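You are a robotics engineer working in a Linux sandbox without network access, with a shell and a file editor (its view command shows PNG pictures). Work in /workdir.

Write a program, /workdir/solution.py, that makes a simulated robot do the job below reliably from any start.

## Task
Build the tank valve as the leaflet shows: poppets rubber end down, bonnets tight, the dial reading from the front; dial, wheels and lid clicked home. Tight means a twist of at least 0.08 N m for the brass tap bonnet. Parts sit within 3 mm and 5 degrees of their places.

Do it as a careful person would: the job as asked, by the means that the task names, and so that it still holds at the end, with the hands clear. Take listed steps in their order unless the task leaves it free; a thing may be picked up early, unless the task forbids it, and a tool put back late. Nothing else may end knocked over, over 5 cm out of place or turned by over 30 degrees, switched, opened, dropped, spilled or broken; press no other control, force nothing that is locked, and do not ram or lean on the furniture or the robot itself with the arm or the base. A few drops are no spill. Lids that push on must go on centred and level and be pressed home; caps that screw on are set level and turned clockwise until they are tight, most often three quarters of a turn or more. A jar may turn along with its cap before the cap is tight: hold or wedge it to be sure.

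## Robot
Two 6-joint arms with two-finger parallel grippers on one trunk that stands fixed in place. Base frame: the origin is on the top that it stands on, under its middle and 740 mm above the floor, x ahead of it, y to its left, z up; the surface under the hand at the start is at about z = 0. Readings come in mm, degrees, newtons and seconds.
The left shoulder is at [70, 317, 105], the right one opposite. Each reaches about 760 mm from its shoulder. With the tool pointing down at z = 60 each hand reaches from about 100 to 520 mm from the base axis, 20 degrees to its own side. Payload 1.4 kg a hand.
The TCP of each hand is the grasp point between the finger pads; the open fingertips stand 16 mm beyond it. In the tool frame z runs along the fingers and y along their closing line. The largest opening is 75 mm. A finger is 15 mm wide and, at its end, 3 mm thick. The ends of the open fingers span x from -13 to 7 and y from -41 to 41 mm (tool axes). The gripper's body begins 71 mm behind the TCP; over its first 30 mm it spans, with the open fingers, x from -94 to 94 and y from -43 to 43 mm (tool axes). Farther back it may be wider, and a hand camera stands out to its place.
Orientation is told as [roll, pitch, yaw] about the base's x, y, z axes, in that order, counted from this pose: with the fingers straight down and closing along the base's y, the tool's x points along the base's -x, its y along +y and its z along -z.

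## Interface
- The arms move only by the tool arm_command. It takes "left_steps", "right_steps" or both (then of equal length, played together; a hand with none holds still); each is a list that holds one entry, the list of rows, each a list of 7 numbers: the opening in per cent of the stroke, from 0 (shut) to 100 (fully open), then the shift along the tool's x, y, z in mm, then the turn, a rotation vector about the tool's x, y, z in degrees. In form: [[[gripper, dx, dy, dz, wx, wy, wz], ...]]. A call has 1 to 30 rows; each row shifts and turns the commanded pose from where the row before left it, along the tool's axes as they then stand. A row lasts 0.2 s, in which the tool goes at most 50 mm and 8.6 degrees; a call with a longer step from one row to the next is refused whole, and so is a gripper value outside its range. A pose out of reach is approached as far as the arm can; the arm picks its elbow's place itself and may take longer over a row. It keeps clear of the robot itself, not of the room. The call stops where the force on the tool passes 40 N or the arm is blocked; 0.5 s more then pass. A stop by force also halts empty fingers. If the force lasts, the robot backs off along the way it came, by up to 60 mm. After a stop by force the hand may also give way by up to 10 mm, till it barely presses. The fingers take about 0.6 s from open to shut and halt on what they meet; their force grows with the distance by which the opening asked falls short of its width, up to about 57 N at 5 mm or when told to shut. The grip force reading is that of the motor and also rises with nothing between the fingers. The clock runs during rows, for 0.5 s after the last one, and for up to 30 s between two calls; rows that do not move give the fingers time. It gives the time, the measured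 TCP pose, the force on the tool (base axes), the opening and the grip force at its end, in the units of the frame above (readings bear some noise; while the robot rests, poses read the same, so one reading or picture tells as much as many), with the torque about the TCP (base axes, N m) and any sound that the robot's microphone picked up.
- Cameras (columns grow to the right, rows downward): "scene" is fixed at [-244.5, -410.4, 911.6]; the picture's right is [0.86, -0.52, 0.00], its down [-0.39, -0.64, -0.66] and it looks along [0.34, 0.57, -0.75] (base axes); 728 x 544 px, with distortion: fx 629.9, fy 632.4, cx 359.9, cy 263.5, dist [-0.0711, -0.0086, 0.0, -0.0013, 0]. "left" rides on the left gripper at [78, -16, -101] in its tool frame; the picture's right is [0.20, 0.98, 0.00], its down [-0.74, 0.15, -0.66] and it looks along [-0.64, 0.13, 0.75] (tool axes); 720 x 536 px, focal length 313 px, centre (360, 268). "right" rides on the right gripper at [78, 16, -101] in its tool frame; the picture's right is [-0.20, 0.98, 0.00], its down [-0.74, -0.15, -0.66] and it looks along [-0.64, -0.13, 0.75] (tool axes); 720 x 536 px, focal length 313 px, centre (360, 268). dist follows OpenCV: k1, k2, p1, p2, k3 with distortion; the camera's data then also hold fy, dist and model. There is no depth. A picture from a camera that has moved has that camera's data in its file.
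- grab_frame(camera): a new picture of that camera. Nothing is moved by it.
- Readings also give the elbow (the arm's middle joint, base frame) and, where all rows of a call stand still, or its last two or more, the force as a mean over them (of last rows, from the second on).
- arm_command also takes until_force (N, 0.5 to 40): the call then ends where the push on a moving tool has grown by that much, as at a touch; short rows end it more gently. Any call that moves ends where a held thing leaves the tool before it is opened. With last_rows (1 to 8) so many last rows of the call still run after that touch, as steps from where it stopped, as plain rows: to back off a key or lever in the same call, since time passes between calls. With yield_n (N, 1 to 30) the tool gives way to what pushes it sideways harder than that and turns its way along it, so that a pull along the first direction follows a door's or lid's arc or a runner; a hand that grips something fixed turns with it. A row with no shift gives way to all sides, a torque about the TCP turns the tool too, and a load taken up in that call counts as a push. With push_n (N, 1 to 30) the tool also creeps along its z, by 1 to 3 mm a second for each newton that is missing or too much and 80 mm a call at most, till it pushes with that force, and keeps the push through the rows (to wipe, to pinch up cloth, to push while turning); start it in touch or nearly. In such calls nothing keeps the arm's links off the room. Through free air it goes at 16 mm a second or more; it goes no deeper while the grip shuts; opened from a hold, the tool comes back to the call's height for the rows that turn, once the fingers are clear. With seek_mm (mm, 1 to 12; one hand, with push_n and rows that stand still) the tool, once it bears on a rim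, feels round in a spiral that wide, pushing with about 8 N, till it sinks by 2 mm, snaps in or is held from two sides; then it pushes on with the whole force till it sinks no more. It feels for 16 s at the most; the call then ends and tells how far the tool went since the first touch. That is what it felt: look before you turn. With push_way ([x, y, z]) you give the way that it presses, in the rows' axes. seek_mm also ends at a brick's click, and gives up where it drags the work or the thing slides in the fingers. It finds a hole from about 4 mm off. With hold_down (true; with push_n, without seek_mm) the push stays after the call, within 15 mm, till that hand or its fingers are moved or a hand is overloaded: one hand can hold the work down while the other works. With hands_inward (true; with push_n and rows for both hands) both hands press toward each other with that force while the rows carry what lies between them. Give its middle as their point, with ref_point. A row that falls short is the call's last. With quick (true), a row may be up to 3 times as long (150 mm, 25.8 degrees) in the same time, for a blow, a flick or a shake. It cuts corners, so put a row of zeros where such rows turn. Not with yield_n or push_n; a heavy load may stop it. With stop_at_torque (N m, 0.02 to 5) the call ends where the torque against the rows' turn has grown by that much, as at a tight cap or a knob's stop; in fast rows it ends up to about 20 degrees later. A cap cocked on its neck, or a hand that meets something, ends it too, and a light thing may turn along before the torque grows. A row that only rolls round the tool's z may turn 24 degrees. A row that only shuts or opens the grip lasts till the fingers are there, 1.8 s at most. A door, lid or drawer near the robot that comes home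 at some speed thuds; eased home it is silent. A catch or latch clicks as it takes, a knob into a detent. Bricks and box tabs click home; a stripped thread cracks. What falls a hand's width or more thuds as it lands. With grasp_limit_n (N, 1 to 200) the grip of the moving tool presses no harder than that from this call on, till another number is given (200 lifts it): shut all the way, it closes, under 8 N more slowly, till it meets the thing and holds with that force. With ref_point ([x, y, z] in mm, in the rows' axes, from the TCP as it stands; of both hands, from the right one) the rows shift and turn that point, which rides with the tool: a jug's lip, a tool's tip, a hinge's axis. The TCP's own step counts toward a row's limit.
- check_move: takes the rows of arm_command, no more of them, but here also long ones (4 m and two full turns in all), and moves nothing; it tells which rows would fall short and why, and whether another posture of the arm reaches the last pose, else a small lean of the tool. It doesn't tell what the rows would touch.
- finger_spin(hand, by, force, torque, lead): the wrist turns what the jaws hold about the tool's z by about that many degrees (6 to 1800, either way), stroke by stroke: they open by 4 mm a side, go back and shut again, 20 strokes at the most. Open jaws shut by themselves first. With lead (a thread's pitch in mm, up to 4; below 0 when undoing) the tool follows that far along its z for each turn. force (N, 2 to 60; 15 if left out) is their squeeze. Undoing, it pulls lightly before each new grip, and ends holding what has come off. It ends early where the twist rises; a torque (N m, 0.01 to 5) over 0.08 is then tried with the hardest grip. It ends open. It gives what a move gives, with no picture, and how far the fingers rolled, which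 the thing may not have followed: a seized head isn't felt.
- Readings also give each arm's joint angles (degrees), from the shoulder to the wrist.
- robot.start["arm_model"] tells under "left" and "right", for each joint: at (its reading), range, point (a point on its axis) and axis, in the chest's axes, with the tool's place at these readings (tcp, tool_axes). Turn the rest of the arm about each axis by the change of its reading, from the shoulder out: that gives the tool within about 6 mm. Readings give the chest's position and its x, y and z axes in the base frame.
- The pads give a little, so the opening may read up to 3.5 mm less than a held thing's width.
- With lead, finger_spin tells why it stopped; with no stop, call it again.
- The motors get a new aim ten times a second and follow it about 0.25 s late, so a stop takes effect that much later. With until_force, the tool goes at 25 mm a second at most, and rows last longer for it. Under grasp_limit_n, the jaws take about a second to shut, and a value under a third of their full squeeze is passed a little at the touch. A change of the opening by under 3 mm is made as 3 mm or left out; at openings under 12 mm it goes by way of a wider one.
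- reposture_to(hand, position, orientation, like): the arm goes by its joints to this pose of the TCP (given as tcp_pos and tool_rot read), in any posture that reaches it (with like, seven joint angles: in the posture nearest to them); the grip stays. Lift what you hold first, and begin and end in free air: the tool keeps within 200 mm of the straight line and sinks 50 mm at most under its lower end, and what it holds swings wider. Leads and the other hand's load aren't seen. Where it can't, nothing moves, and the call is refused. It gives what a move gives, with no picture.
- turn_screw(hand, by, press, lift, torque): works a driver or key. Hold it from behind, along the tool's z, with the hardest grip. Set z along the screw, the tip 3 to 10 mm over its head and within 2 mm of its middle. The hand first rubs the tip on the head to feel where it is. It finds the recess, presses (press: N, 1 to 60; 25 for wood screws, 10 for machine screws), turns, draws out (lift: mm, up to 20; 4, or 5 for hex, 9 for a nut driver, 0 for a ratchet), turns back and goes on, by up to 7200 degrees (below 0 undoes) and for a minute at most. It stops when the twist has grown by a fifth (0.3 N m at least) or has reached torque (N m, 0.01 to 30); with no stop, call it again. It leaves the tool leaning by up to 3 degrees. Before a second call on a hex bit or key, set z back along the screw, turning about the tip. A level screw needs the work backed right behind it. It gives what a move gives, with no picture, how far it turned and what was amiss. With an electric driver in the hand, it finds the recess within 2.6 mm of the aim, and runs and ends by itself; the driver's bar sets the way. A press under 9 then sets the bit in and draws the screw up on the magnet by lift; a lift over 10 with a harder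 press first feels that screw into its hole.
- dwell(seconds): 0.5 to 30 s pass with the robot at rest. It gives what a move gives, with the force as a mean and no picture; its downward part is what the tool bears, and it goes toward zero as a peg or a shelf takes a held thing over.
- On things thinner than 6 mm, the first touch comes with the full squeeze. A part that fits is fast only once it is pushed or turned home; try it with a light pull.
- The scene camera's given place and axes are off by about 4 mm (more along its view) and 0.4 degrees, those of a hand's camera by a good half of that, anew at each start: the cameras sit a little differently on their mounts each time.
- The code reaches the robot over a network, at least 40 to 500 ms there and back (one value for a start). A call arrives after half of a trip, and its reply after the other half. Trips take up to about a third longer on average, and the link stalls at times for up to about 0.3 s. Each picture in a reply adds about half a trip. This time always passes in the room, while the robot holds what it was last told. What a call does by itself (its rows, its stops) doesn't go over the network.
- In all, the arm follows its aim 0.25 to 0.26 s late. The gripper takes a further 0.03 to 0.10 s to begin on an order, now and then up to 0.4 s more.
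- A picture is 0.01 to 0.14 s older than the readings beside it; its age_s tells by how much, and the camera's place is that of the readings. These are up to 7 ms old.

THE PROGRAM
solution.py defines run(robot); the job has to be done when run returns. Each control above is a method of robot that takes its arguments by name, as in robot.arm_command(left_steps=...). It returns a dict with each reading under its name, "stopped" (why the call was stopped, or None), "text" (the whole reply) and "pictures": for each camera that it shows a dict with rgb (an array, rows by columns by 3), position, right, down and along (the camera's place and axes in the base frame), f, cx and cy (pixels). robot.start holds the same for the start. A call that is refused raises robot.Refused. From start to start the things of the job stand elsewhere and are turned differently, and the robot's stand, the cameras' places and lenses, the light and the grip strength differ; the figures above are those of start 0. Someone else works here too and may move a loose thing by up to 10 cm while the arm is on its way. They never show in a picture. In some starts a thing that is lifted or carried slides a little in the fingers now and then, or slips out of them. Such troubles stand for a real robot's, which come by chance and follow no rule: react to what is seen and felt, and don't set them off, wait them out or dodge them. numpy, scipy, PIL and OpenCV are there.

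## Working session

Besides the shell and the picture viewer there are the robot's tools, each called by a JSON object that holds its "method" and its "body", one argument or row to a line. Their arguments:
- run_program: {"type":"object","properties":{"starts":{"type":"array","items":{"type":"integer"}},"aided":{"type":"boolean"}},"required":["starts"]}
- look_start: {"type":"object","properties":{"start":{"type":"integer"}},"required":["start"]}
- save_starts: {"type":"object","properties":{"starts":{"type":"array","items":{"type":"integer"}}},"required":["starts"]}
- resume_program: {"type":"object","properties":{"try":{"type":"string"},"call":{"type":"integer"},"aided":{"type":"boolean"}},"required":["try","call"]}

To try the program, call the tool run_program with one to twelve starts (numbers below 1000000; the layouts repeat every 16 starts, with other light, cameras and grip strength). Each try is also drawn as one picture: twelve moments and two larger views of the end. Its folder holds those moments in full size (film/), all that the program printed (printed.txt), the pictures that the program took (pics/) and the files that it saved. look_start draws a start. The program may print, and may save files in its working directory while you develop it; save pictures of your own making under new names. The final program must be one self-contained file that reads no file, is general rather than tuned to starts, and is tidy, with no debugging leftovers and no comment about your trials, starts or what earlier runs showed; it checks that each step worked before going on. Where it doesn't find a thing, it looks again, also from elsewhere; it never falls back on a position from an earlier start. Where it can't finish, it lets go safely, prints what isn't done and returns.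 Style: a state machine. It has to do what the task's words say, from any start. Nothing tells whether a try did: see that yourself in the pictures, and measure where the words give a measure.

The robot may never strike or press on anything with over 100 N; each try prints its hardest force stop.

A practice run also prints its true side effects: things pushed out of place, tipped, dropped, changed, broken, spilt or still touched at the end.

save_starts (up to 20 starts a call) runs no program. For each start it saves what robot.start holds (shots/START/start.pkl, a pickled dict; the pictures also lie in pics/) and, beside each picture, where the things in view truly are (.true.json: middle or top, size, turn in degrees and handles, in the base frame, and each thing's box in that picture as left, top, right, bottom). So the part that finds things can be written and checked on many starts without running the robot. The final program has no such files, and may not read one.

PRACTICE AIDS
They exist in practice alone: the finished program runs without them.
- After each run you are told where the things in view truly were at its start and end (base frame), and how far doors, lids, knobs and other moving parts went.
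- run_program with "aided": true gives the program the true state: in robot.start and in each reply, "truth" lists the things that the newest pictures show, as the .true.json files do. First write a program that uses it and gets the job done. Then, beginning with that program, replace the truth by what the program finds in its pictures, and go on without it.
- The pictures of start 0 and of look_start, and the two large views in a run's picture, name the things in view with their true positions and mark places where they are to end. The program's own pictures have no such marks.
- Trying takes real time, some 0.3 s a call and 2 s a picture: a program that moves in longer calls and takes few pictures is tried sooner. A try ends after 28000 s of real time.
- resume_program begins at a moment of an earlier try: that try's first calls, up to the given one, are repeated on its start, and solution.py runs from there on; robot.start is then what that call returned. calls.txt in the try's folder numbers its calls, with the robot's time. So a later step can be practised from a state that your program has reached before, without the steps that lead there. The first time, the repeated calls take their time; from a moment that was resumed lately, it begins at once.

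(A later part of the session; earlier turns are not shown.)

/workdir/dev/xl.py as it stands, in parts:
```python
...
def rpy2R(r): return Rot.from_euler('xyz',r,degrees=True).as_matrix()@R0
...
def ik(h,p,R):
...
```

```bash
cd /workdir && cat src/d_vision.py dev/lib.py dev/shapefit.py dev/x_core.py dev/x_kin.py
```

```text
# --------------------------------------------------------------------------------------
# Pictures, and fitting a shape's edges to them.
# --------------------------------------------------------------------------------------

class View:
    """A picture with its lens, the camera's pose, and the things that block the sight."""

    def __init__(self, picture):
        self.rgb = np.asarray(picture["rgb"])
        self.image = cv2.GaussianBlur(self.rgb.astype(np.float32), (0, 0), 0.6)
        self.focal = np.array([picture["f"], picture.get("fy", picture["f"])], float)
        self.centre = np.array([picture["cx"], picture["cy"]], float)
        self.bend = np.asarray(picture.get("dist", np.zeros(5)), float)
        left, _, right = np.linalg.svd(np.c_[picture["right"], picture["down"], picture["along"]])
        self.camera = pose(picture["position"], left @ right)
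        self.blockers = []      # (shape, its pose in the camera's frame, margin)
        self.maps = {}

    def pixels(self, points):
        """Where points given in the camera's frame fall."""
        plane = points[..., :2] / np.maximum(points[..., 2:], 1.0)
        if self.bend.any():
            k1, k2, p1, p2, k3 = self.bend
            x, y = plane[..., 0], plane[..., 1]
            r2 = np.minimum(x * x + y * y, 1.5)
            gain = 1 + r2 * (k1 + r2 * (k2 + r2 * k3))
            plane = np.stack([x * gain + 2 * p1 * x * y + p2 * (r2 + 2 * x * x),
                              y * gain + p1 * (r2 + 2 * y * y) + 2 * p2 * x * y], axis=-1)
        return plane * self.focal + self.centre

    def project(self, points):
        return self.pixels(carry(inverse(self.camera), points))

    def rays(self, pixels):
        matrix = np.array([[self.focal[0], 0, self.centre[0]],
                           [0, self.focal[1], self.centre[1]], [0, 0, 1]])
        plane = cv2.undistortPoints(np.reshape(pixels, (-1, 1, 2)).astype(float), matrix, self.bend)
        return np.c_[plane[:, 0], np.ones(len(plane))] @ self.camera[:3, :3].T

    def on_level(self, pixels, height):
        """Where the pixels' rays meet the level plane at a height."""
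        rays, eye = self.rays(pixels), self.camera[:3, 3]
        return eye + rays * (height - eye[2]) / np.minimum(rays[:, 2:], -1e-3)

    def inside(self, pixels, border=3):
        size = np.array(self.rgb.shape[1::-1])
        return ((pixels >= border) & (pixels <= size - 1 - border)).all(axis=-1)

    def shows(self, points):
        """Which points, given in the camera's frame, are in the picture and not blocked."""
        clear = self.inside(self.pixels(points)) & (points[:, 2] > 20)
        for shape, frame, margin in self.blockers:
            local = inverse(frame)
            clear[clear] = ~shape.hides(carry(local, points[clear]), local[:3, 3], margin)
        return clear

    def sample(self, pixels, image=None):
        image = self.image if image is None else image
        grid = pixels.reshape(len(pixels), -1, 2).astype(np.float32)
        values = cv2.remap(image, grid, None, cv2.INTER_LINEAR, borderMode=cv2.BORDER_REPLICATE)
        return values.reshape(pixels.shape[:-1] + image.shape[2:])

    def outline(self, shape, placed, gap=3.0):
        """The edge points of a shape (placed in the camera's frame), their pixels and normals."""
        eye = inverse(placed)[:3, 3]
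        scale = norm(eye - shape.middle) / self.focal[0]
        points, directions = shape.edges(eye, gap * scale)
        seen = self.shows(carry(placed, points))
        points, directions = points[seen], directions[seen]
        pixels = self.pixels(carry(placed, points))
        along = self.pixels(carry(placed, points + 0.1 * scale * directions)) - pixels
        keep = np.linalg.norm(along, axis=1) > 0.03
        return points[keep], pixels[keep], unit(along[keep]) @ np.array([[0, 1], [-1, 0]])

    def nearest_edges(self, pixels, normals, reach):
        """How far along each normal the likeliest edge lies, and its contrast."""
        offsets = np.arange(-reach - 1.5, reach + 1.6, 0.5)
        sideways = normals @ np.array([[0, 1], [-1, 0]])
        grid = (pixels[:, None, None] + offsets[:, None, None] * normals[:, None, None]
                + np.array([-1.4, 0, 1.4])[:, None] * sideways[:, None, None])
        profile = self.sample(grid).mean(axis=2)
        slope = np.linalg.norm(profile[:, 2:] - profile[:, :-2], axis=2)
        contrast = slope / np.sqrt(profile[:, 1:-1].mean(axis=2) + 15)
        before, here, after = slope[:, :-2], slope[:, 1:-1], slope[:, 2:]
        offsets, contrast = offsets[2:-2], contrast[:, 1:-1]
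        merit = np.where((here >= before) & (here > after), contrast, 0)
        merit = np.minimum(merit, 3.0) * np.exp(-0.5 * (offsets / (0.7 * reach)) ** 2)
        best = (np.arange(len(pixels)), merit.argmax(axis=1))
        bend = np.minimum(before[best] - 2 * here[best] + after[best], -1e-6)
        fine = np.clip(0.25 * (before[best] - after[best]) / bend, -0.25, 0.25)
        return offsets[best[1]] + fine, np.where(merit[best] > 0, contrast[best], 0)


@dataclass
class Fit:
    pose: np.ndarray
    quality: float              # share of the outline that has an edge on it
    points: int
    information: np.ndarray     # about a step in the shape's own frame, from the edges alone


def fit_shape(shape, start, sights, slack, reaches=(8, 5, 3, 2, 1.5), gap=3.0):
    """Move a shape from a first pose until its edges lie on those in the pictures.

    sights: pairs of a view and its camera's pose. slack: how far the pose may be expected
    to be from the first one, as six numbers in the shape's frame or as their covariance.
    """
    slack = np.asarray(slack, float)
    prior = np.diag(slack ** -2.0) if slack.ndim == 1 else np.linalg.inv(slack)
    current = start
    for reach in reaches:
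        slopes, misses, contrasts = [], [], []
        for view, camera in sights:
            placed = inverse(camera) @ current
            points, pixels, normals = view.outline(shape, placed, gap)
            if len(points) < 4:
                continue
            miss, contrast = view.nearest_edges(pixels, normals, reach)
            slopes.append(np.stack([
                np.sum((view.pixels(carry(placed @ from_step(step), points)) - pixels) * normals, 1)
                for step in 0.01 * np.eye(6)], axis=1) / 0.01)
            misses.append(miss)
            contrasts.append(contrast)
        if sum(map(len, misses)) < 12:
            return Fit(start, 0.0, 0, np.zeros((6, 6)))
        slope, miss, contrast = np.vstack(slopes), np.concatenate(misses), np.concatenate(contrasts)
        trust = np.clip((contrast - 0.2) / 0.8, 0, 1) / 0.9 ** 2
        step, away = np.zeros(6), to_step(inverse(start) @ current)
        for width in np.linspace(1.0, 0.3, 6) * reach:
            weight = trust / (1 + ((miss - slope @ step) / width) ** 2) ** 2
            information = slope.T @ (slope * weight[:, None])
            step = np.linalg.solve(information + prior, slope.T @ (weight * miss) - prior @ away)
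        current = current @ from_step(step)
    on_edge = np.clip((contrast - 0.2) / 0.4, 0, 1) * np.exp(-0.5 * ((miss - slope @ step) / 0.8) ** 2)
    return Fit(current, float(on_edge.mean()), len(miss), information)


def edge_maps(view, spread):
    """For eight directions of the normal: how clear an edge lies near each pixel."""
    if spread not in view.maps:
        image = cv2.GaussianBlur(view.image, (0, 0), 0.7)
        scale = 1 / np.sqrt(image.mean(axis=2) + 15)
        dx, dy = (cv2.Sobel(image, cv2.CV_32F, *order, scale=0.125) for order in ((1, 0), (0, 1)))
        xx, xy, yy = (np.sum(a * b, axis=2) * scale ** 2 for a, b in ((dx, dx), (dx, dy), (dy, dy)))
        strength = np.clip((np.sqrt(xx + yy) - 0.12) / 0.6, 0, 1)
        kernel = cv2.getStructuringElement(cv2.MORPH_ELLIPSE, (2 * spread + 1,) * 2)
        maps = []
        for angle in np.arange(8) * np.pi / 8:
            c, s = math.cos(angle), math.sin(angle)
            share = (c * c * xx + 2 * c * s * xy + s * s * yy) / (xx + yy + 1e-9)
            plain = cv2.dilate((strength * share ** 3).astype(np.float32), kernel)
            maps.append(cv2.GaussianBlur(plain, (0, 0), 0.5 * spread + 0.3))
        view.maps[spread] = np.array(maps)
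    return view.maps[spread]


def search_shape(view, shape, poses, shifts, keep=3, spread=2):
    """Try a shape at the poses, each with every shift, and return the best few as (score, pose)."""
    maps, to_camera, found = edge_maps(view, spread), inverse(view.camera), []
    height, width = maps.shape[1:]
    moves = shifts @ to_camera[:3, :3].T
    for start in poses:
        points, _, normals = view.outline(shape, to_camera @ start, gap=5.0)
        if len(points) < 10:
            continue
        thin = slice(None, None, 1 + len(points) // 200)
        points, normals = points[thin], normals[thin]
        bins = np.round(np.arctan2(normals[:, 1], normals[:, 0]) * 8 / np.pi).astype(int) % 8
        pixels = np.round(view.pixels(carry(to_camera @ start, points) + moves[:, None])).astype(int)
        scores = maps[bins, np.clip(pixels[..., 1], 0, height - 1),
                      np.clip(pixels[..., 0], 0, width - 1)].mean(axis=1)
        found.append((float(scores.max()), shifted(start, shifts[scores.argmax()])))
    return sorted(found, key=lambda item: -item[0])[:keep]


def level_shifts(reach, step, heights=(0.0,)):
    span = np.arange(-(reach // step), reach // step + 1) * step
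    return np.array([(x, y, z) for x in span for y in span for z in heights
                     if math.hypot(x, y) <= reach + 1e-6], float)


"""loads src/*.py into this namespace + dev helpers"""
import glob,json,pickle,os,sys,time
for _f in sorted(glob.glob('/workdir/src/*.py')):
    exec(compile(open(_f).read(),_f,'exec'))
np.set_printoptions(precision=2, suppress=True, linewidth=220)
def loadpic(f):
    d=json.load(open(f[:-4]+'.json')); d['rgb']=cv2.imread(f)[...,::-1].copy(); return d
def overlay(view,items,crop=None,sc=3,gamma=0.8,pad=12,size=None):
    """items: (shape, placed in camera frame[, colour])"""
    outs=[view.outline(it[0],it[1],gap=4/sc)[1] for it in items]
    if crop is None:
        a=np.vstack(outs)
        if len(a)==0: a=np.array([[360,200.]])
        crop=np.r_[np.maximum(a.min(0)-pad,0),np.minimum(a.max(0)+pad,view.rgb.shape[1::-1])].astype(int)
    crop=np.array(crop)
    if size: sc=size/max(crop[2]-crop[0],crop[3]-crop[1])
    im=cv2.resize(view.rgb[crop[1]:crop[3],crop[0]:crop[2],::-1],None,fx=sc,fy=sc,interpolation=cv2.INTER_CUBIC if sc>=1 else cv2.INTER_AREA)
    im=(255*(im/255.)**gamma).astype(np.uint8)
    for it,px in zip(items,outs):
        for u in (px-crop[:2]+.5)*sc-.5:
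            x,y=int(round(u[0])),int(round(u[1]))
            if 0<=x<im.shape[1] and 0<=y<im.shape[0]: im[y,x]=it[2] if len(it)>2 else (255,255,0)
    return im
def montage(ims,cols,out,labels=None):
    H=max(i.shape[0] for i in ims);W=max(i.shape[1] for i in ims)
    M=np.zeros(((len(ims)+cols-1)//cols*H,cols*W,3),np.uint8)
    for k,i in enumerate(ims):
        M[k//cols*H:k//cols*H+i.shape[0],k%cols*W:k%cols*W+i.shape[1]]=i
        if labels: cv2.putText(M,str(labels[k]),(k%cols*W+2,k//cols*H+12),0,0.42,(0,255,255),1)
    cv2.imwrite(out,M)
from lib import *
def refine(make,par,free,views,poses,reaches=(5,4,3,2,2,1.5,1.5),pprior=1.5,poseprior=None,gap=2.5):
    """joint refinement of shape parameters and per-view poses (object in camera frame)"""
    par=dict(par); par0=dict(par); poses=[p.copy() for p in poses]; poses0=[p.copy() for p in poses]; n=len(free)
    for reach in reaches:
        sh=make(**par); shs=[make(**{**par,k:par[k]+0.02}) for k in free]
        A=np.zeros((n+6*len(views),)*2); rowsJ=[];rowsr=[];rowsw=[]
        for i,(v,T) in enumerate(zip(views,poses)):
            eye=inverse(T)[:3,3]; g=gap*norm(eye-sh.middle)/313
            def lines(s): return s.lines+[l for so in s.solids for l in so.contours(eye)]
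            L=lines(sh); counts=[len(dots_along([l],g)[0]) for l in L]
            def samp(LL):
                P=[];D=[]
                for l,c in zip(LL,counts):
                    p,d=dots_along([l],np.linalg.norm(np.diff(l,axis=0),axis=1).sum()/c);P.append(p);D.append(d)
                return np.vstack(P),np.vstack(D)
            P,D=samp(L); ok=~sh.hides(P+0.3*unit(eye-P),eye); ok&=v.shows(carry(T,P))
            px=v.pixels(carry(T,P[ok])); al=v.pixels(carry(T,P[ok]+0.05*D[ok]))-px; nr=unit(al)@np.array([[0,1],[-1,0]])
            miss,con=v.nearest_edges(px,nr,reach)
            J=np.zeros((len(px),n+6*len(views)))
            for k,s in enumerate(shs):
                LL=lines(s)
                if len(LL)==len(L): J[:,k]=np.sum((v.pixels(carry(T,samp(LL)[0][ok]))-px)*nr,1)/0.02
            for k in range(6): J[:,n+6*i+k]=np.sum((v.pixels(carry(T@from_step(0.01*np.eye(6)[k]),P[ok]))-px)*nr,1)/0.01
            rowsJ.append(J);rowsr.append(miss);rowsw.append(np.clip((con-0.2)/0.8,0,1))
        J=np.vstack(rowsJ);r=np.concatenate(rowsr);w0=np.concatenate(rowsw)
        pp=np.array([50,50,50,20,20,20.]) if poseprior is None else np.array(poseprior,float)
        Pm=np.r_[np.full(n,pprior**-2.),np.tile(pp**-2,len(views))]
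        away=np.r_[[par[k]-par0[k] for k in free],np.concatenate([to_step(inverse(a)@b) for a,b in zip(poses0,poses)])]
        st=np.zeros(J.shape[1])
        for wd in np.linspace(1,.3,6)*reach:
            w=w0/(1+((r-J@st)/wd)**2)**2
            H=J.T@(J*w[:,None])+np.diag(Pm)
            st=np.linalg.solve(H,J.T@(w*r)-Pm*away)
        for k,name in enumerate(free): par[name]+=st[k]
        poses=[T@from_step(st[n+6*i:n+6*i+6]) for i,T in enumerate(poses)]
    sd=np.sqrt(np.diag(np.linalg.inv(H)))[:n]
    print('  '.join(f'{k}={par[k]:.2f}({s:.2f})' for k,s in zip(free,sd)), 'inl',np.mean((np.abs(r-J@st)<0.7)&(w0>0.3)).round(2))
    return par,poses
import time, json, pickle
import numpy as np, cv2
from scipy.spatial.transform import Rotation as Rot
np.set_printoptions(precision=2, suppress=True, linewidth=200)
R0=np.diag([-1.,1.,-1.])
def rpy2R(r): return Rot.from_euler('xyz',r,degrees=True).as_matrix()@R0
def R2rpy(R): return Rot.from_matrix(R@R0).as_euler('xyz',degrees=True)
def rv(R): return Rot.from_matrix(R).as_rotvec(degrees=True)
def Rv(v): return Rot.from_rotvec(v,degrees=True).as_matrix()
class X:
    def __init__(s,robot):
        s.r=robot; s.last=robot.start; s.n=0; s.log=[]
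        s.cmd={h:s.pose(h) for h in ('left','right')}
        s.g={'left':100,'right':100}
    def pose(s,h): return np.array(s.last[h+'_tcp_pos'],float), rpy2R(s.last[h+'_tool_rot'])
    def rec(s,name,r,t0):
        s.last={**s.last,**r}
        s.log.append({'name':name,'cmd':{h:(p.copy(),R.copy()) for h,(p,R) in s.cmd.items()},**{k:v for k,v in r.items() if k!='pictures'},'pics':list(r.get('pictures',{}))})
        print(name,'wall %.2f'%(time.time()-t0),'clock',r.get('clock'),'pics',list(r.get('pictures',{})),'stopped',r.get('stopped'))
        return r
    def rows(s,h,p,R,g=None,v=35,w=7,hold=0):
        p0,Rc=s.cmd[h]
        g=s.g[h] if g is None else g
        d=np.array(p,float)-p0; a=rv(Rc.T@R)
        n=max(1,int(np.ceil(max(np.linalg.norm(d)/v,np.linalg.norm(a)/w))))
        out=[]
        for i in range(n):
            out.append([float(g),*map(float,Rc.T@d/n),*map(float,a/n)]); Rc=Rc@Rv(a/n)
        s.cmd[h]=(np.array(p,float),R); s.g[h]=g
        return out+[[float(g),0,0,0,0,0,0]]*hold
    def go(s,h,p,R,g=None,v=35,w=7,hold=0,**kw):
        rows=s.rows(h,p,R,g,v,w,hold)
        for i in range(0,len(rows),30):
            t0=time.time()
            r=s.rec('go',s.r.arm_command(**{h+'_steps':[rows[i:i+30]]},**kw),t0)
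        pm,Rm=s.pose(h)
        print('   ',h,'cmd',np.array(p),R2rpy(R),'err',pm-p,rv(Rm@R.T),'F',r[h+'_contact_force'],'T',r[h+'_wrist_torque'],'w',r[h+'_grip_width'],r[h+'_grasp_force'],'q',r[h+'_joint angles'])
        return r
    def snap(s,c,name=None):
        t0=time.time(); r=s.r.grab_frame(camera=c); s.rec('grab',r,t0)
        return r['pictures'][c]
    def done(s): pickle.dump(s.log,open('log.pkl','wb'))
def Rx(a): return Rv([a,0,0])
def Ry(a): return Rv([0,a,0])
def Rz(a): return Rv([0,0,a])
RT=np.array([[0,0,1.],[0,1,0],[-1,0,0]])
BASE={'left':np.array([60,300,0.]),'right':np.array([60,-300,0.])}
SG={'left':-1,'right':1}
LO=np.array([-148,-88,2,-88,2,-118.]);HI=np.array([173,118,175,88,178,118.])
def fk(h,q):
    s=SG[h]; A=Rz(s*q[0]); S=BASE[h]+A@[20,0,105]
    E=S+A@Ry(q[1])@[0,0,264]; P=E+A@Ry(q[1]+q[2]-90)@[245,0,60]
    B=A@Ry(q[1]+q[2]+q[3]-90); W=P+B@[74,0,0]
    R=B@Rz(-s*(q[4]-90))@Rx(s*q[5])@RT
    return W+R@[44,0,166.3],R
def ik(h,p,R):
    s=SG[h]; W=np.array(p,float)-R@[44,0,166.3]-BASE[h]
    a=np.degrees(np.arctan2(W[1],W[0])); M=Rz(-a)@R@RT.T
    phi,a6,a7=Rot.from_matrix(M).as_euler('YZX',degrees=True)
    r=np.hypot(W[0],W[1])-20-74*np.cos(np.radians(phi)); z=W[2]-105+74*np.sin(np.radians(phi))
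    L1,L2=264,np.hypot(245,60); d=np.hypot(r,z)
    if d>=L1+L2: return None
    q2=np.degrees(np.arctan2(r,z)-np.arccos((L1**2+d*d-L2**2)/(2*L1*d)))
    q4=180-np.degrees(np.arccos((L1**2+L2**2-d*d)/(2*L1*L2)))+np.degrees(np.arctan2(60,245))
    return np.array([s*a,q2,q4,phi+90-q2-q4,90-s*a6,s*a7])
def margin(h,p,R):
    q=ik(h,p,R)
    return -99 if q is None else min((q-LO).min(),(HI-q).min())
def camtool(h):
    s=SG[h]
    al=np.array([-0.6435,-0.1325*s,0.754]);al/=np.linalg.norm(al)
    ri=np.array([-0.2035*s,0.979,0]);ri-=al*(al@ri);ri/=np.linalg.norm(ri)
    return np.array([78,16*s,-101.]),np.c_[ri,np.cross(al,ri),al]
def lookpose(h,target,dist,R,uv=(360,150)):
    c,C=camtool(h); d=C@np.array([(uv[0]-360)/313,(uv[1]-268)/313,1]);d/=np.linalg.norm(d)
    return np.array(target,float)-R@(c+d*dist)
def jgo(x,h,q1,hold=1):
    p0,R_=x.cmd[h]; q0=ik(h,p0,R_)
    path=[fk(h,q0+(q1-q0)*t) for t in np.linspace(0,1,60)]
    L=sum(max(np.linalg.norm(a[0]-b[0])/38,np.linalg.norm(rv(a[1].T@b[1]))/7) for a,b in zip(path,path[1:]))
    n=int(np.ceil(L*1.1))+1; rows=[]
    for t in np.linspace(0,1,n+1)[1:]:
        rows+=x.rows(h,*fk(h,q0+(q1-q0)*t),v=49,w=8.5)
    rows+=[[float(x.g[h]),0,0,0,0,0,0]]*hold
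    for i in range(0,len(rows),30):
        r=x.r.arm_command(**{h+'_steps':[rows[i:i+30]]}); x.last={**x.last,**r}
    return r
def lowest(h,q):
    p,R=fk(h,q)
    return min((p+R@v)[2] for v in [(0,40,16),(0,-40,16),(-92,60,-71),(-92,-60,-71),(100,30,-90),(100,-30,-90)])
```

```bash
cd /workdir && cat dev/err2.py dev/f3.py dev/mont.py; ls runs runs/005_start4 shots/0 shots/0/pics; cat shots/0/pics/000_scene.true.json | head -c 3000
```

```text
from lib import *
from xl import ik,camtool,rpy2R,SG,BASE,RT
R=pickle.load(open('dev/ba6.pkl','rb'))
def rot(ax,a):
    a=np.radians(a);c,s=np.cos(a),np.sin(a);T=np.tile(np.eye(4),(len(a),1,1));i,j=(ax+1)%3,(ax+2)%3
    T[:,i,i]=c;T[:,j,j]=c;T[:,i,j]=-s;T[:,j,i]=s;return T
def chain(h,q,L=np.zeros(8),flex=None,tw=np.zeros(4)):
    s=SG[h]; n=len(q); o=np.ones(n)
    A=pose(BASE[h])@rot(2,s*q[:,0])
    if flex is not None: A=A@rot(1,flex)
    S=A@pose([20+L[0],L[6],105+L[1]])@rot(0,o*tw[0])@rot(1,q[:,1]); E=S@pose([0,0,264+L[2]])@rot(0,o*tw[1])@rot(1,q[:,2]-90); P=E@pose([245+L[3],0,60])@rot(0,o*tw[2])@rot(1,q[:,3])
    W=P@pose([74+L[4],L[7],L[5]])@rot(0,o*tw[3])@rot(2,-s*(q[:,4]-90))@rot(0,s*q[:,5])@pose(rotation=RT)
    return S,E,P,W,W@pose([44,0,166.3])
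def gt(h,q):
    def U(q):
        S,E,P,W,T=[c for c in chain(h,q)]; G=(T@[-35,0,-105,1])[:,2]; z=lambda a:a[:,2,3]
        return 9.81e-3*(1.24*(z(S)+z(E))/2+0.85*(z(E)+z(P))/2+0.46*(z(P)+z(W))/2+0.35*z(W)+0.55*G)
    return np.array([-(U(q+d)-U(q-d))/np.radians(0.2) for d in 0.1*np.eye(6)]).T
TERMS=dict(off=(6,5),cam=(6,[3,3,5,.3,.3,.3]),g=(6,[.3]*3+[2]*3),b=(6,.3),s=(6,.5),B=(6,[5,5,5,2,2,2]),L=(8,3),flex=(1,.5),f=(1,2),tw=(4,.5),sin=(12,.5),gain=(6,1))
def run(st,mode,src='tool',show=False):
    D={}
    for h in('right','left'):
        O=[o for o in R[st][1:] if o['q']>0.62 and o['h']==h]; M=pose(*camtool(h))
        if src=='q': q=np.array([np.delete(o['r'][h+'_joint angles'],2) for o in O])
        elif src=='tool': q=np.array([ik(h,o['r'][h+'_tcp_pos'],rpy2R(o['r'][h+'_tool_rot'])) for o in O])
        else: q=np.array([ik(h,(t:=o['cam']@inverse(M))[:3,3],t[:3,:3]) for o in O])
        D[h]=(q,gt(h,q),np.sign([o['q1']-o['q0'] for o in O]),np.array([o['T'] for o in O]),M)
    terms=['off','cam']+mode.split(); sig=np.concatenate([np.broadcast_to(TERMS[t][1],TERMS[t][0]) for t in terms]); n=len(sig)
    def unpack(x):
        p={t:np.zeros(TERMS[t][0]) for t in TERMS};k=0
        for t in terms: p[t]=x[k:k+TERMS[t][0]];k+=TERMS[t][0]
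        return p
    def res(x,raw=False):
        V=flat(x[0],x[1],x[3],x[2]); out=[]
        for k,h in enumerate(D):
            q,tau,dr,T,M=D[h]; p=unpack(x[4+k*n:4+(k+1)*n])
            dq=p['off']+p['g']*tau+p['b']*dr+p['s']*np.tanh(tau/0.05)+p['sin'][:6]*np.sin(np.radians(q))+p['sin'][6:]*np.cos(np.radians(q))+p['gain']*(q-q.mean(0))/100
            C=pose(BASE[h])@from_step(p['B'])@pose(-BASE[h])@chain(h,q+dq,p['L'],p['flex']*tau[:,1],p['tw'])[-1]@M@from_step(p['cam'])
            T=T.copy();T[:,2,3]*=1+p['f']/100
            E=np.linalg.inv(C@T)@V@flat(0,0,70); E=flat(0,0,-70)@E
            out.append(np.c_[E[:,:3,3],Rotation.from_matrix(E[:,:3,:3]).as_rotvec(degrees=True)])
        out=np.vstack(out)
        if raw: return out
        return np.r_[(out/[.4,.4,.4,.1,.1,.1]).ravel(),x[3]/2,x[4:]/np.tile(sig,2)]
    s=least_squares(res,np.r_[315,-10,0,0,np.zeros(2*n)],loss='soft_l1',x_scale='jac'); e=res(s.x,True)
    print(st,src,'%-12s'%mode,'V',s.x[:4],'rms',e.std(0),round(s.cost))
    if show:
        for k in (0,1): print('     ',{t:v.round(2).tolist() for t,v in unpack(s.x[4+k*n:4+(k+1)*n]).items() if t in terms})
if __name__=='__main__':
  for st in (9,13,8):
    run(st,"B b",show=True)
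  for st in ():
    for src in('q','tool','cam'): run(st,'B',src)
    for m in ('','L','flex','f','tw','sin','gain','g','b','s','B b','B b g','B b s','B b f','B b L','B b tw','B b gain','B b flex','B b sin'): run(st,m)
from shapefit import *
from xl import camtool
M=pose(*camtool('right'))@from_step([-0.47,1.7,2.8,0,0,0])
def bp(p,ax,val):
    u=(np.array(p)+.5)/2.6-.5+[100,190]; d=M[:3,:3]@np.r_[(u-[360,268])/313,1]; return M[:3,3]+d*(val-M[ax,3])/d[ax]
pics={w:View(loadpic(f'runs/006_start8/pics/{n}_right.png')) for n,w in (('033',75),('031',52.1),('029',34),('026',22),('024',12),('019',0))}
out={}
for sg,pts,back in ((-1,[(445,112),(383,207),(147,470),(55,638)],[(484,165),(505,540)]),(1,[(927,28),(1015,120),(1365,360),(1421,438)],[(912,60),(1016,600)])):
    P=[bp(p,0,6.5)-[0,sg*37.5,0] for p in pts]+[bp(back[0],1,sg*37.5)-[0,sg*37.5,0],bp(back[1],1,sg*41)-[0,sg*37.5,0]]
    print(np.array(P))
    par={f'{c}{i}':p[k] for i,p in enumerate(P) for k,c in enumerate('xyz')}
    def make(**q):
        V=np.array([[q[f'{c}{i}'] for c in 'xyz'] for i in range(6)])
        s=Shape([box(-1,1,-1,1,-21,-20,drawn='')],[V[0:2],V[1:3],V[2:4],V[4:6]]); return s
    ws=[w for w in pics if w>20]
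    poses=[inverse(M)@pose([0,sg*w/2,0]) for w in ws]
    par,poses=refine(make,par,list(par),[pics[w] for w in ws],poses,reaches=(4,3,3,2,2,1.5),pprior=1.0,poseprior=[.01,.15,.01,.001,.001,.001])
    V=np.array([[par[f'{c}{i}'] for c in 'xyz'] for i in range(6)]); print(V); out[sg]=V
pickle.dump(out,open('dev/f3.pkl','wb'))
def tmpl(w,h,off=np.zeros(3)):
    L=[]
    for sg,V in out.items():
        V=(V+off+[0,sg*w/2,0])*[1,1 if h=='right' else -1,1]; L+=[V[0:2],V[1:3],V[2:4],V[4:6]]
    L+=[]
    return Shape([box(-1,1,-1,1,-21,-20,drawn='')],L)
E={}
for st in list(range(16))+[16,17,26,42,1001,1002]:
    for h in('right','left'):
        v=View(loadpic(f'shots/{st}/pics/000_{h}.png')); M0=pose(*camtool(h)); v.camera=M0
        c=search_shape(v,tmpl(75,h),[pose(M0[:3,2]*z) for z in range(-9,10,2)],level_shifts(6,.6)@M0[:3,:3].T,keep=1)
        f=fit_shape(tmpl(75,h),c[0][1],[(v,M0)],[5,5,5,.1,.1,.1],reaches=(4,3,2,1.5))
        e=to_step(inverse(M0)@inverse(f.pose)@M0); E[st,h]=e[:3]*[1 if h=='right' else -1,1,1]
        if st in(8,9,13) or f.quality<0.7: print(st,h,round(f.quality,2),e)
print(np.mean(list(E.values()),0),np.std(list(E.values()),0))
montage([overlay(pics[w],[(tmpl(w,'right'),inverse(M))],crop=(100,190,660,470),sc=1.3) for w in (75,22)],2,'v/a.png')
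#!/usr/bin/env python3
"""mont.py out cols scale [--crop x0,y0,x1,y1] [--flip] files..."""
import sys,cv2,numpy as np,os
a=sys.argv[1:]; out,cols,sc=a[0],int(a[1]),float(a[2]); a=a[3:]
crop=None;flip=False
while a[0].startswith('--'):
    if a[0]=='--crop': crop=list(map(int,a[1].split(',')));a=a[2:]
    elif a[0]=='--flip': flip=True;a=a[1:]
ims=[]
for f in a:
    im=cv2.imread(f)
    if crop: im=im[crop[1]:crop[3],crop[0]:crop[2]]
    if flip: im=im[::-1,::-1]
    im=cv2.resize(im,None,fx=sc,fy=sc,interpolation=cv2.INTER_CUBIC if sc>1 else cv2.INTER_AREA)
    cv2.putText(im,os.path.basename(f)[:-4],(3,14),0,0.5,(0,255,255),1)
    ims.append(im)
H=max(i.shape[0] for i in ims);W=max(i.shape[1] for i in ims)
rows=(len(ims)+cols-1)//cols
M=np.zeros((rows*H,cols*W,3),np.uint8)
for k,i in enumerate(ims): M[k//cols*H:k//cols*H+i.shape[0],k%cols*W:k%cols*W+i.shape[1]]=i
cv2.imwrite(out,M)
runs:
002_start10
004_start4
005_start4
006_start8
007_start13
007_start8
007_start9

runs/005_start4:
calls.txt
film
film.png
log.pkl
pics
printed.txt
solution.py

shots/0:
pics
start.pkl

shots/0/pics:
000_left.json
000_left.png
000_left.true.json
000_right.json
000_right.png
000_right.true.json
000_scene.json
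000_scene.png
000_scene.true.json
{"time_s": 0.0, "things": [{"name": "tap poppet", "centre": [156.0, 453.0, 24.0], "size": [12.0, 12.0, 28.0], "yaw": -73.0, "tilt": 0, "foot_top_z": [10.0, 38.0]}, {"name": "tap poppet", "centre": [168.0, 415.0, 24.0], "size": [12.0, 12.0, 28.0], "yaw": -73.0, "tilt": 0, "foot_top_z": [10.0, 38.0], "box": [324, 209, 330, 219]}, {"name": "gauge magnet rotor", "centre": [340.0, 667.0, 10.0], "size": [20.0, 20.0, 20.0], "yaw": -47.0, "tilt": 0, "foot_top_z": [0.0, 20.0], "box": [335, 126, 343, 136]}, {"name": "yellow valve housing", "centre": [380.0, 0.0, 38.0], "size": [136.0, 136.0, 76.0], "yaw": -169.0, "tilt": 0, "foot_top_z": [0.0, 76.0], "box": [488, 254, 606, 367]}, {"name": "vent hose stub", "centre": [245.0, 59.0, 19.0], "size": [32.0, 40.0, 38.0], "yaw": 179.0, "tilt": 0, "foot_top_z": [0.0, 38.0], "box": [451, 306, 479, 337]}, {"name": "vent hose stub", "centre": [126.0, -158.0, 19.0], "size": [32.0, 40.0, 38.0], "yaw": -62.0, "tilt": 0, "foot_top_z": [0.0, 38.0], "box": [469, 436, 500, 471]}, {"name": "brass tap bonnet", "centre": [268.0, 510.0, 11.0], "size": [22.0, 25.0, 32.0], "yaw": 38.0, "tilt": 90, "foot_top_z": [0.0, 22.0], "box": [339, 172, 351, 184]}, {"name": "red hand wheel", "centre": [478.0, 231.0, 8.0], "size": [34.0, 34.0, 16.0], "yaw": -73.0, "tilt": 0, "foot_top_z": [0.0, 16.0], "box": [494, 213, 511, 228]}, {"name": "brass tap bonnet", "centre": [217.0, 573.0, 11.0], "size": [22.0, 25.0, 32.0], "yaw": -135.0, "tilt": 90, "foot_top_z": [0.0, 22.0], "box": [312, 162, 318, 174]}, {"name": "green hand wheel", "centre": [89.0, 641.0, 8.0], "size": [34.0, 34.0, 16.0], "yaw": -93.0, "tilt": 0, "foot_top_z": [0.0, 16.0], "box": [238, 166, 255, 179]}, {"name": "level dial", "centre": [302.0, 571.0, 8.0], "size": [36.0,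 36.0, 15.0], "yaw": -82.0, "tilt": 0, "foot_top_z": [0.0, 15.0], "box": [338, 152, 354, 166]}, {"name": "clear housing lid", "centre": [426.0, 495.0, 14.0], "size": [136.0, 136.0, 27.0], "yaw": -82.0, "tilt": 0, "foot_top_z": [0.0, 27.0], "box": [368, 133, 452, 187]}, {"name": "small drilled block", "centre": [162.0, 434.0, 11.0], "size": [80.0, 52.0, 22.0], "yaw": -73.0, "tilt": 0, "foot_top_z": [0.0, 22.0], "box": [317, 198, 343, 234]}]}
```

View /workdir/start0/pics/000_scene.png

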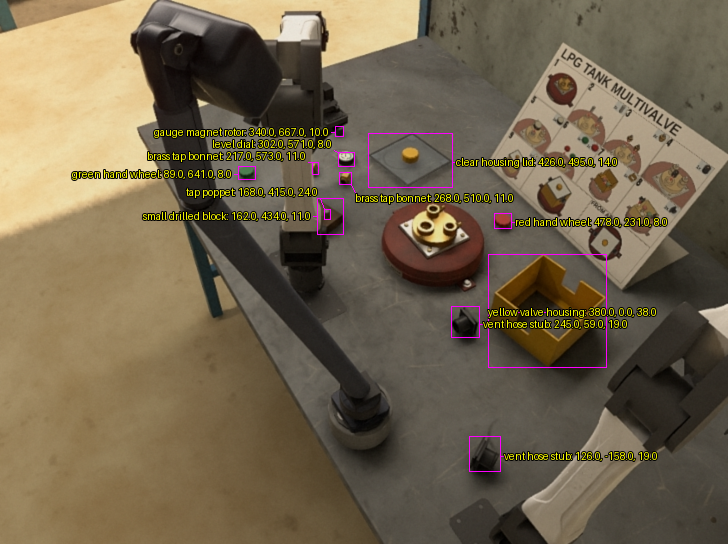

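```bash
cd /workdir && ls runs/005_start4/pics/*.png | xargs -n1 basename | tr '\n' ' '; echo; ls runs/006_start8/pics/*.png | xargs -n1 basename | tr '\n' ' '; cd runs/005_start4/pics; python3 /workdir/dev/mont.py /workdir/v/a.png 4 1.3 --crop 210,20,510,300 --flip 058_right.png 074_left.png 077_left.png 079_left.png 082_left.png 084_left.png 087_left.png 089_left.png 091_left.png 095_left.png 070_right.png 06[0-9]_right.png
```

```text
000_left.png 000_right.png 000_scene.png 003_right.png 005_right.png 008_right.png 010_right.png 012_right.png 014_right.png 017_right.png 019_right.png 021_right.png 023_right.png 026_right.png 029_right.png 032_right.png 034_right.png 036_right.png 039_right.png 041_right.png 044_right.png 046_right.png 048_right.png 050_right.png 053_right.png 058_right.png 060_right.png 062_right.png 065_right.png 067_right.png 070_right.png 074_left.png 077_left.png 079_left.png 082_left.png 084_left.png 087_left.png 089_left.png 091_left.png 095_left.png 099_left.png 100_scene.png 
000_left.png 000_right.png 000_scene.png 006_left.png 007_scene.png 010_left.png 011_scene.png 015_left.png 016_scene.png 018_left.png 019_right.png 022_left.png 024_right.png 026_right.png 029_right.png 031_right.png 033_right.png 037_right.png 039_right.png 042_right.png 047_left.png 049_left.png 
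```

View /workdir/v/a.png

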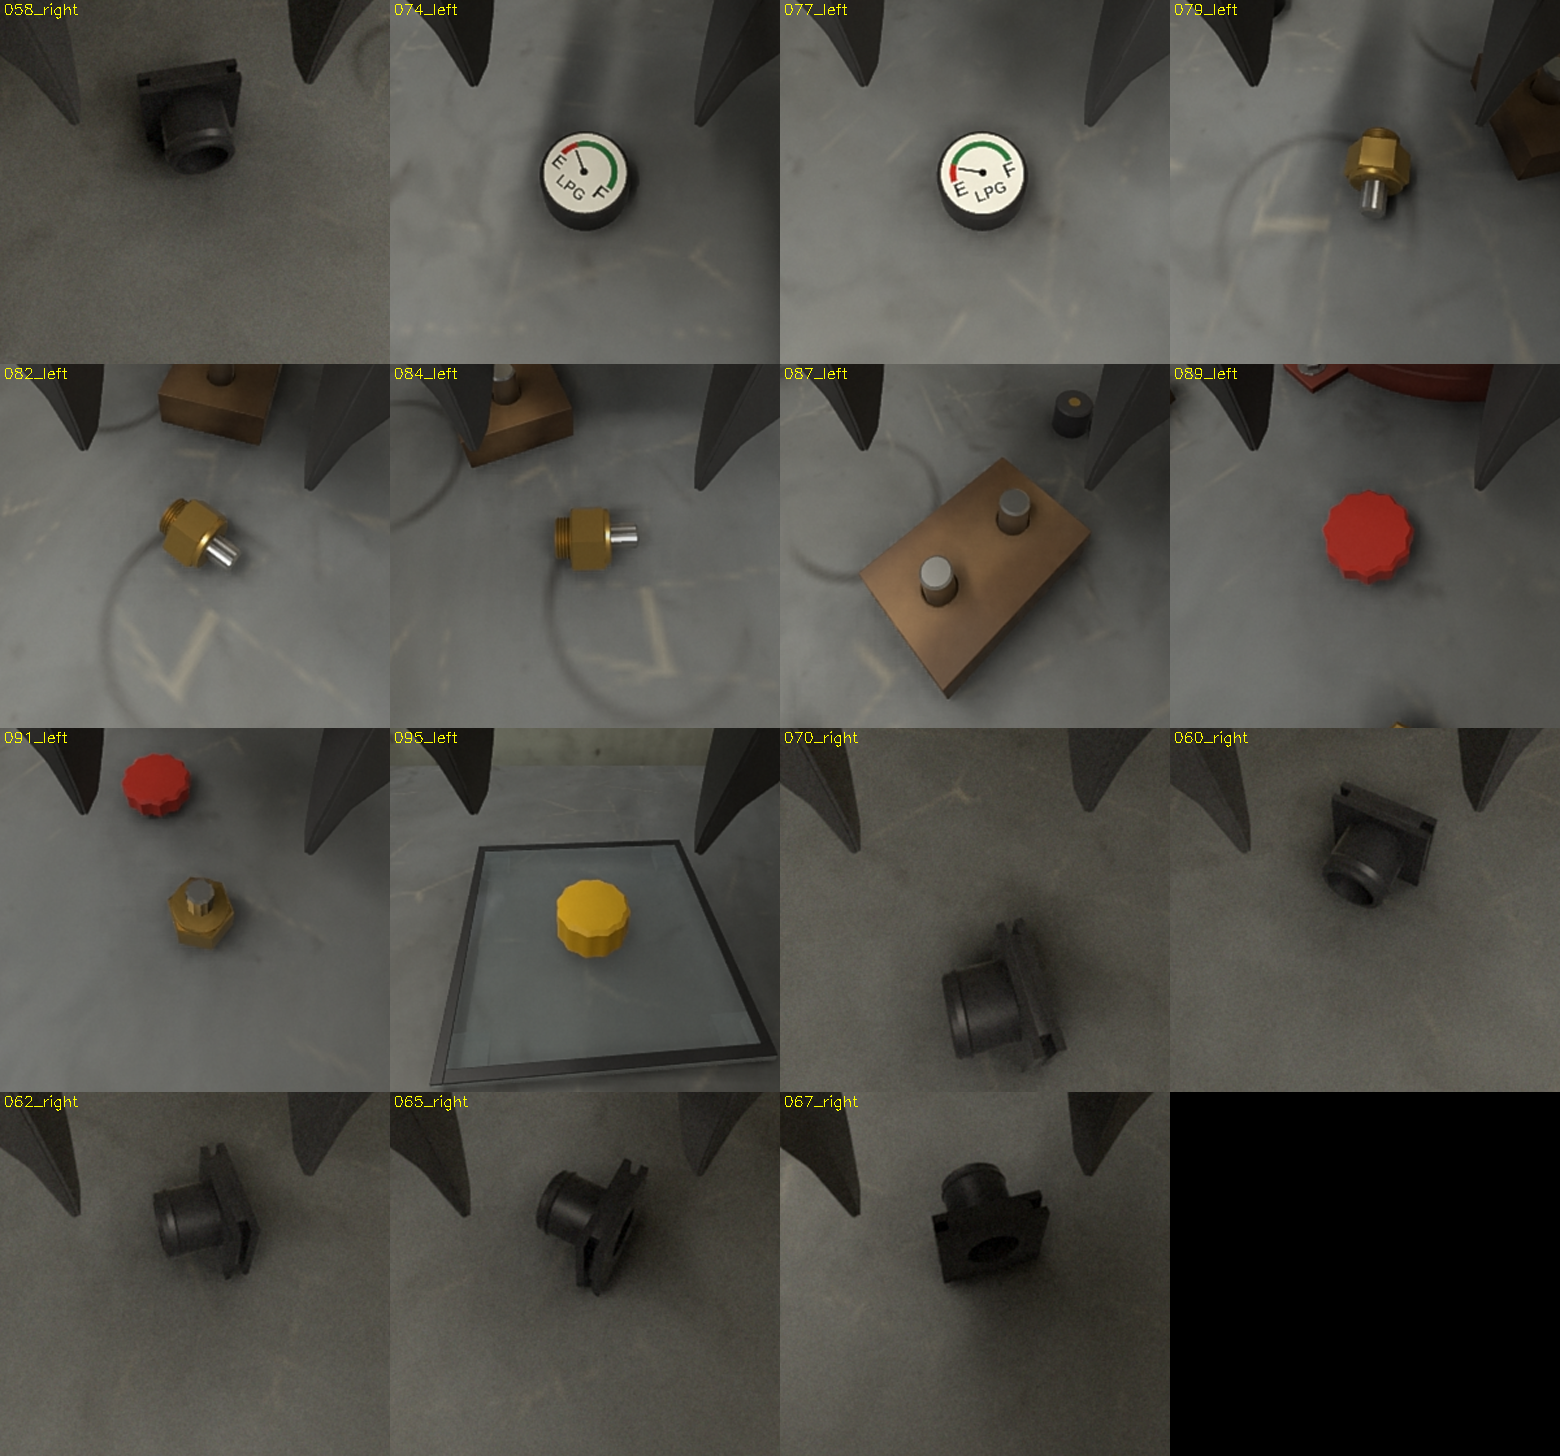

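```bash
cd /workdir && cat dev/e4.py && cat > dev/lag0.py <<'E'
from lib import *
from xl import ik,rpy2R
R=pickle.load(open('dev/ba6.pkl','rb'))
for st in R:
  for h in('right','left'):
    O=[o for o in R[st][1:] if o['h']==h]
    q=np.array([ik(h,o['r'][h+'_tcp_pos'],rpy2R(o['r'][h+'_tool_rot'])) for o in O])
    q1=np.array([o['q1'] for o in O]);d=np.array([o['q1']-o['q0'] for o in O]);lag=q1-q
    out=[]
    for j in range(6):
        k=np.abs(d[:,j])>3; A=np.c_[np.ones(k.sum()),np.sign(d[k,j])]
        c=np.linalg.lstsq(A,lag[k,j],rcond=None)[0]; out.append('%5.2f %+5.2f (%.2f)'%(c[0],c[1],(lag[k,j]-A@c).std()))
    print(st,h[0],' | '.join(out))
E
OMP_NUM_THREADS=1 python3 dev/lag0.py
```

```text
def run(robot):
    x=X(robot); rng=np.random.default_rng(1)
    V=np.array([310,-10,55.]); out=[]
    PARK={'left':[-70,0,100,75,90,0],'right':[-70,0,100,75,90,0]}
    jgo(x,'left',np.array(PARK['left'],float)); jgo(x,'right',np.array(PARK['right'],float))
    out.append(('scene',dict(x.last),x.snap('scene')))
    for h in ('right','left'):
        n=0
        while n<40:
            q0=ik(h,*x.cmd[h])
            az=-SG[h]*-1*0
            tilt=rng.uniform(0,15) if n%2 else rng.uniform(15,55)
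            R=Rv(tilt*np.array([np.cos(a:=rng.uniform(0,6.28)),np.sin(a),0]))@rpy2R([0,0,rng.uniform(-180,180)])
            p=lookpose(h,V,rng.uniform(170,330),R,(rng.uniform(240,480),rng.uniform(90,190)))
            if margin(h,p,R)<4 or p[0]>450 or p[0]<170: continue
            q=ik(h,p,R)
            if min(lowest(h,q0+(q-q0)*t) for t in np.linspace(0,1,15))<98: continue
            if max(fk(h,q0+(q-q0)*t)[0][0] for t in np.linspace(0,1,15))>450: continue
            c,C=camtool(h)
            if (p+R@c)[0]>520: continue
            r=jgo(x,h,q); pic=x.snap(h); out.append((h,{k:v for k,v in r.items() if k not in('truth','pictures')},pic,q0,q)); n+=1
        jgo(x,h,np.array([ik(h,*x.cmd[h])[0],0,95,70,90,0])); jgo(x,h,np.array(PARK[h],float))
    pickle.dump(out,open('views.pkl','wb'))
9 r  0.04 +0.04 (0.11) |  0.17 +0.13 (0.19) | -0.20 +0.15 (0.29) |  0.08 +0.20 (0.23) |  0.13 +0.17 (0.16) |  0.04 +0.18 (0.15)
9 l -0.02 +0.07 (0.13) | -0.18 +0.10 (0.17) |  0.26 +0.08 (0.22) | -0.11 +0.12 (0.19) |  0.05 +0.18 (0.16) | -0.07 +0.19 (0.20)
13 r -0.09 -0.05 (0.18) |  0.28 +0.12 (0.20) | -0.42 +0.18 (0.29) |  0.16 +0.22 (0.24) | -0.04 +0.11 (0.16) |  0.07 +0.09 (0.19)
13 l -0.05 +0.07 (0.11) | -0.13 +0.08 (0.24) |  0.19 +0.10 (0.35) | -0.07 +0.08 (0.31) | -0.01 +0.20 (0.13) | -0.13 +0.14 (0.18)
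8 r -0.00 -0.01 (0.10) |  0.18 +0.06 (0.18) | -0.19 +0.09 (0.31) |  0.08 +0.16 (0.23) |  0.05 +0.18 (0.12) |  0.01 +0.15 (0.17)
8 l -0.04 +0.08 (0.12) | -0.10 +0.09 (0.17) |  0.31 -0.00 (0.26) | -0.15 +0.08 (0.19) |  0.08 +0.18 (0.16) | -0.04 +0.19 (0.17)
```

```bash
cd /workdir/runs/006_start8/pics; python3 /workdir/dev/mont.py /workdir/v/a.png 2 1.1 006_left.png 010_left.png 015_left.png 018_left.png; cat ../solution.py | tail -42
```

```text
    q4=180-np.degrees(np.arccos((L1**2+L2**2-d*d)/(2*L1*L2)))+np.degrees(np.arctan2(60,245))
    return np.array([s*a,q2,q4,phi+90-q2-q4,90-s*a6,s*a7])
def margin(h,p,R):
    q=ik(h,p,R)
    return -99 if q is None else min((q-LO).min(),(HI-q).min())
def camtool(h):
    s=SG[h]
    al=np.array([-0.6435,-0.1325*s,0.754]);al/=np.linalg.norm(al)
    ri=np.array([-0.2035*s,0.979,0]);ri-=al*(al@ri);ri/=np.linalg.norm(ri)
    return np.array([78,16*s,-101.]),np.c_[ri,np.cross(al,ri),al]
def lookpose(h,target,dist,R,uv=(360,150)):
    c,C=camtool(h); d=C@np.array([(uv[0]-360)/313,(uv[1]-268)/313,1]);d/=np.linalg.norm(d)
    return np.array(target,float)-R@(c+d*dist)
def run(robot):
    x=X(robot)
    def view(h,target,dist,rpy,uv=(360,150),tag=''):
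        R=rpy2R(rpy); p=lookpose(h,target,dist,R,uv)
        m=margin(h,p,R)
        if m<0: print('SKIP',tag,p,m); return
        x.go(h,p,R,hold=1); x.snap(h); print('PIC',len(x.log),tag)
    # start 8: valve (305,-15); right gripper hovers, left looks at it from the side
    x.go('right',[330,-200,150],rpy2R([0,0,0]))
    x.go('left',[350,200,250],rpy2R([0,-50,-45]))
    for yaw in (0,90,-80):
        x.go('right',[300,-170,150],rpy2R([0,0,yaw]))
        view('left',[320,-170,220],330,[0,-75,-80],(355,120),'grip%d'%yaw)
        x.snap('scene')
    x.go('right',[300,-170,150],rpy2R([0,0,0]),g=0,hold=5)
    x.snap('left');x.snap('right')
    x.go('right',[300,-170,150],rpy2R([0,0,90]),g=0,hold=1)
    x.snap('left')
    for g in (16,30,45,70,100):
        x.go('right',[300,-170,150],rpy2R([0,0,90]),g=g,hold=4); x.snap('right')
    x.go('right',[330,-330,150],rpy2R([0,0,0]))
    view('right',[422,-243,50],220,[0,-10,0],(360,130),'housing')
    view('right',[422,-243,50],220,[0,-10,50],(360,130),'housing')
    view('right',[422,-243,50],220,[0,-10,-30],(360,130),'housing')
    x.go('right',[330,-430,150],rpy2R([0,0,0]))
    x.go('left',[300,130,150],rpy2R([0,-40,-60]))
    view('left',[305,-15,50],260,[0,-50,-50],(355,130),'side')
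    view('left',[305,-15,50],260,[0,-40,-70],(355,130),'side')
    x.done()
```

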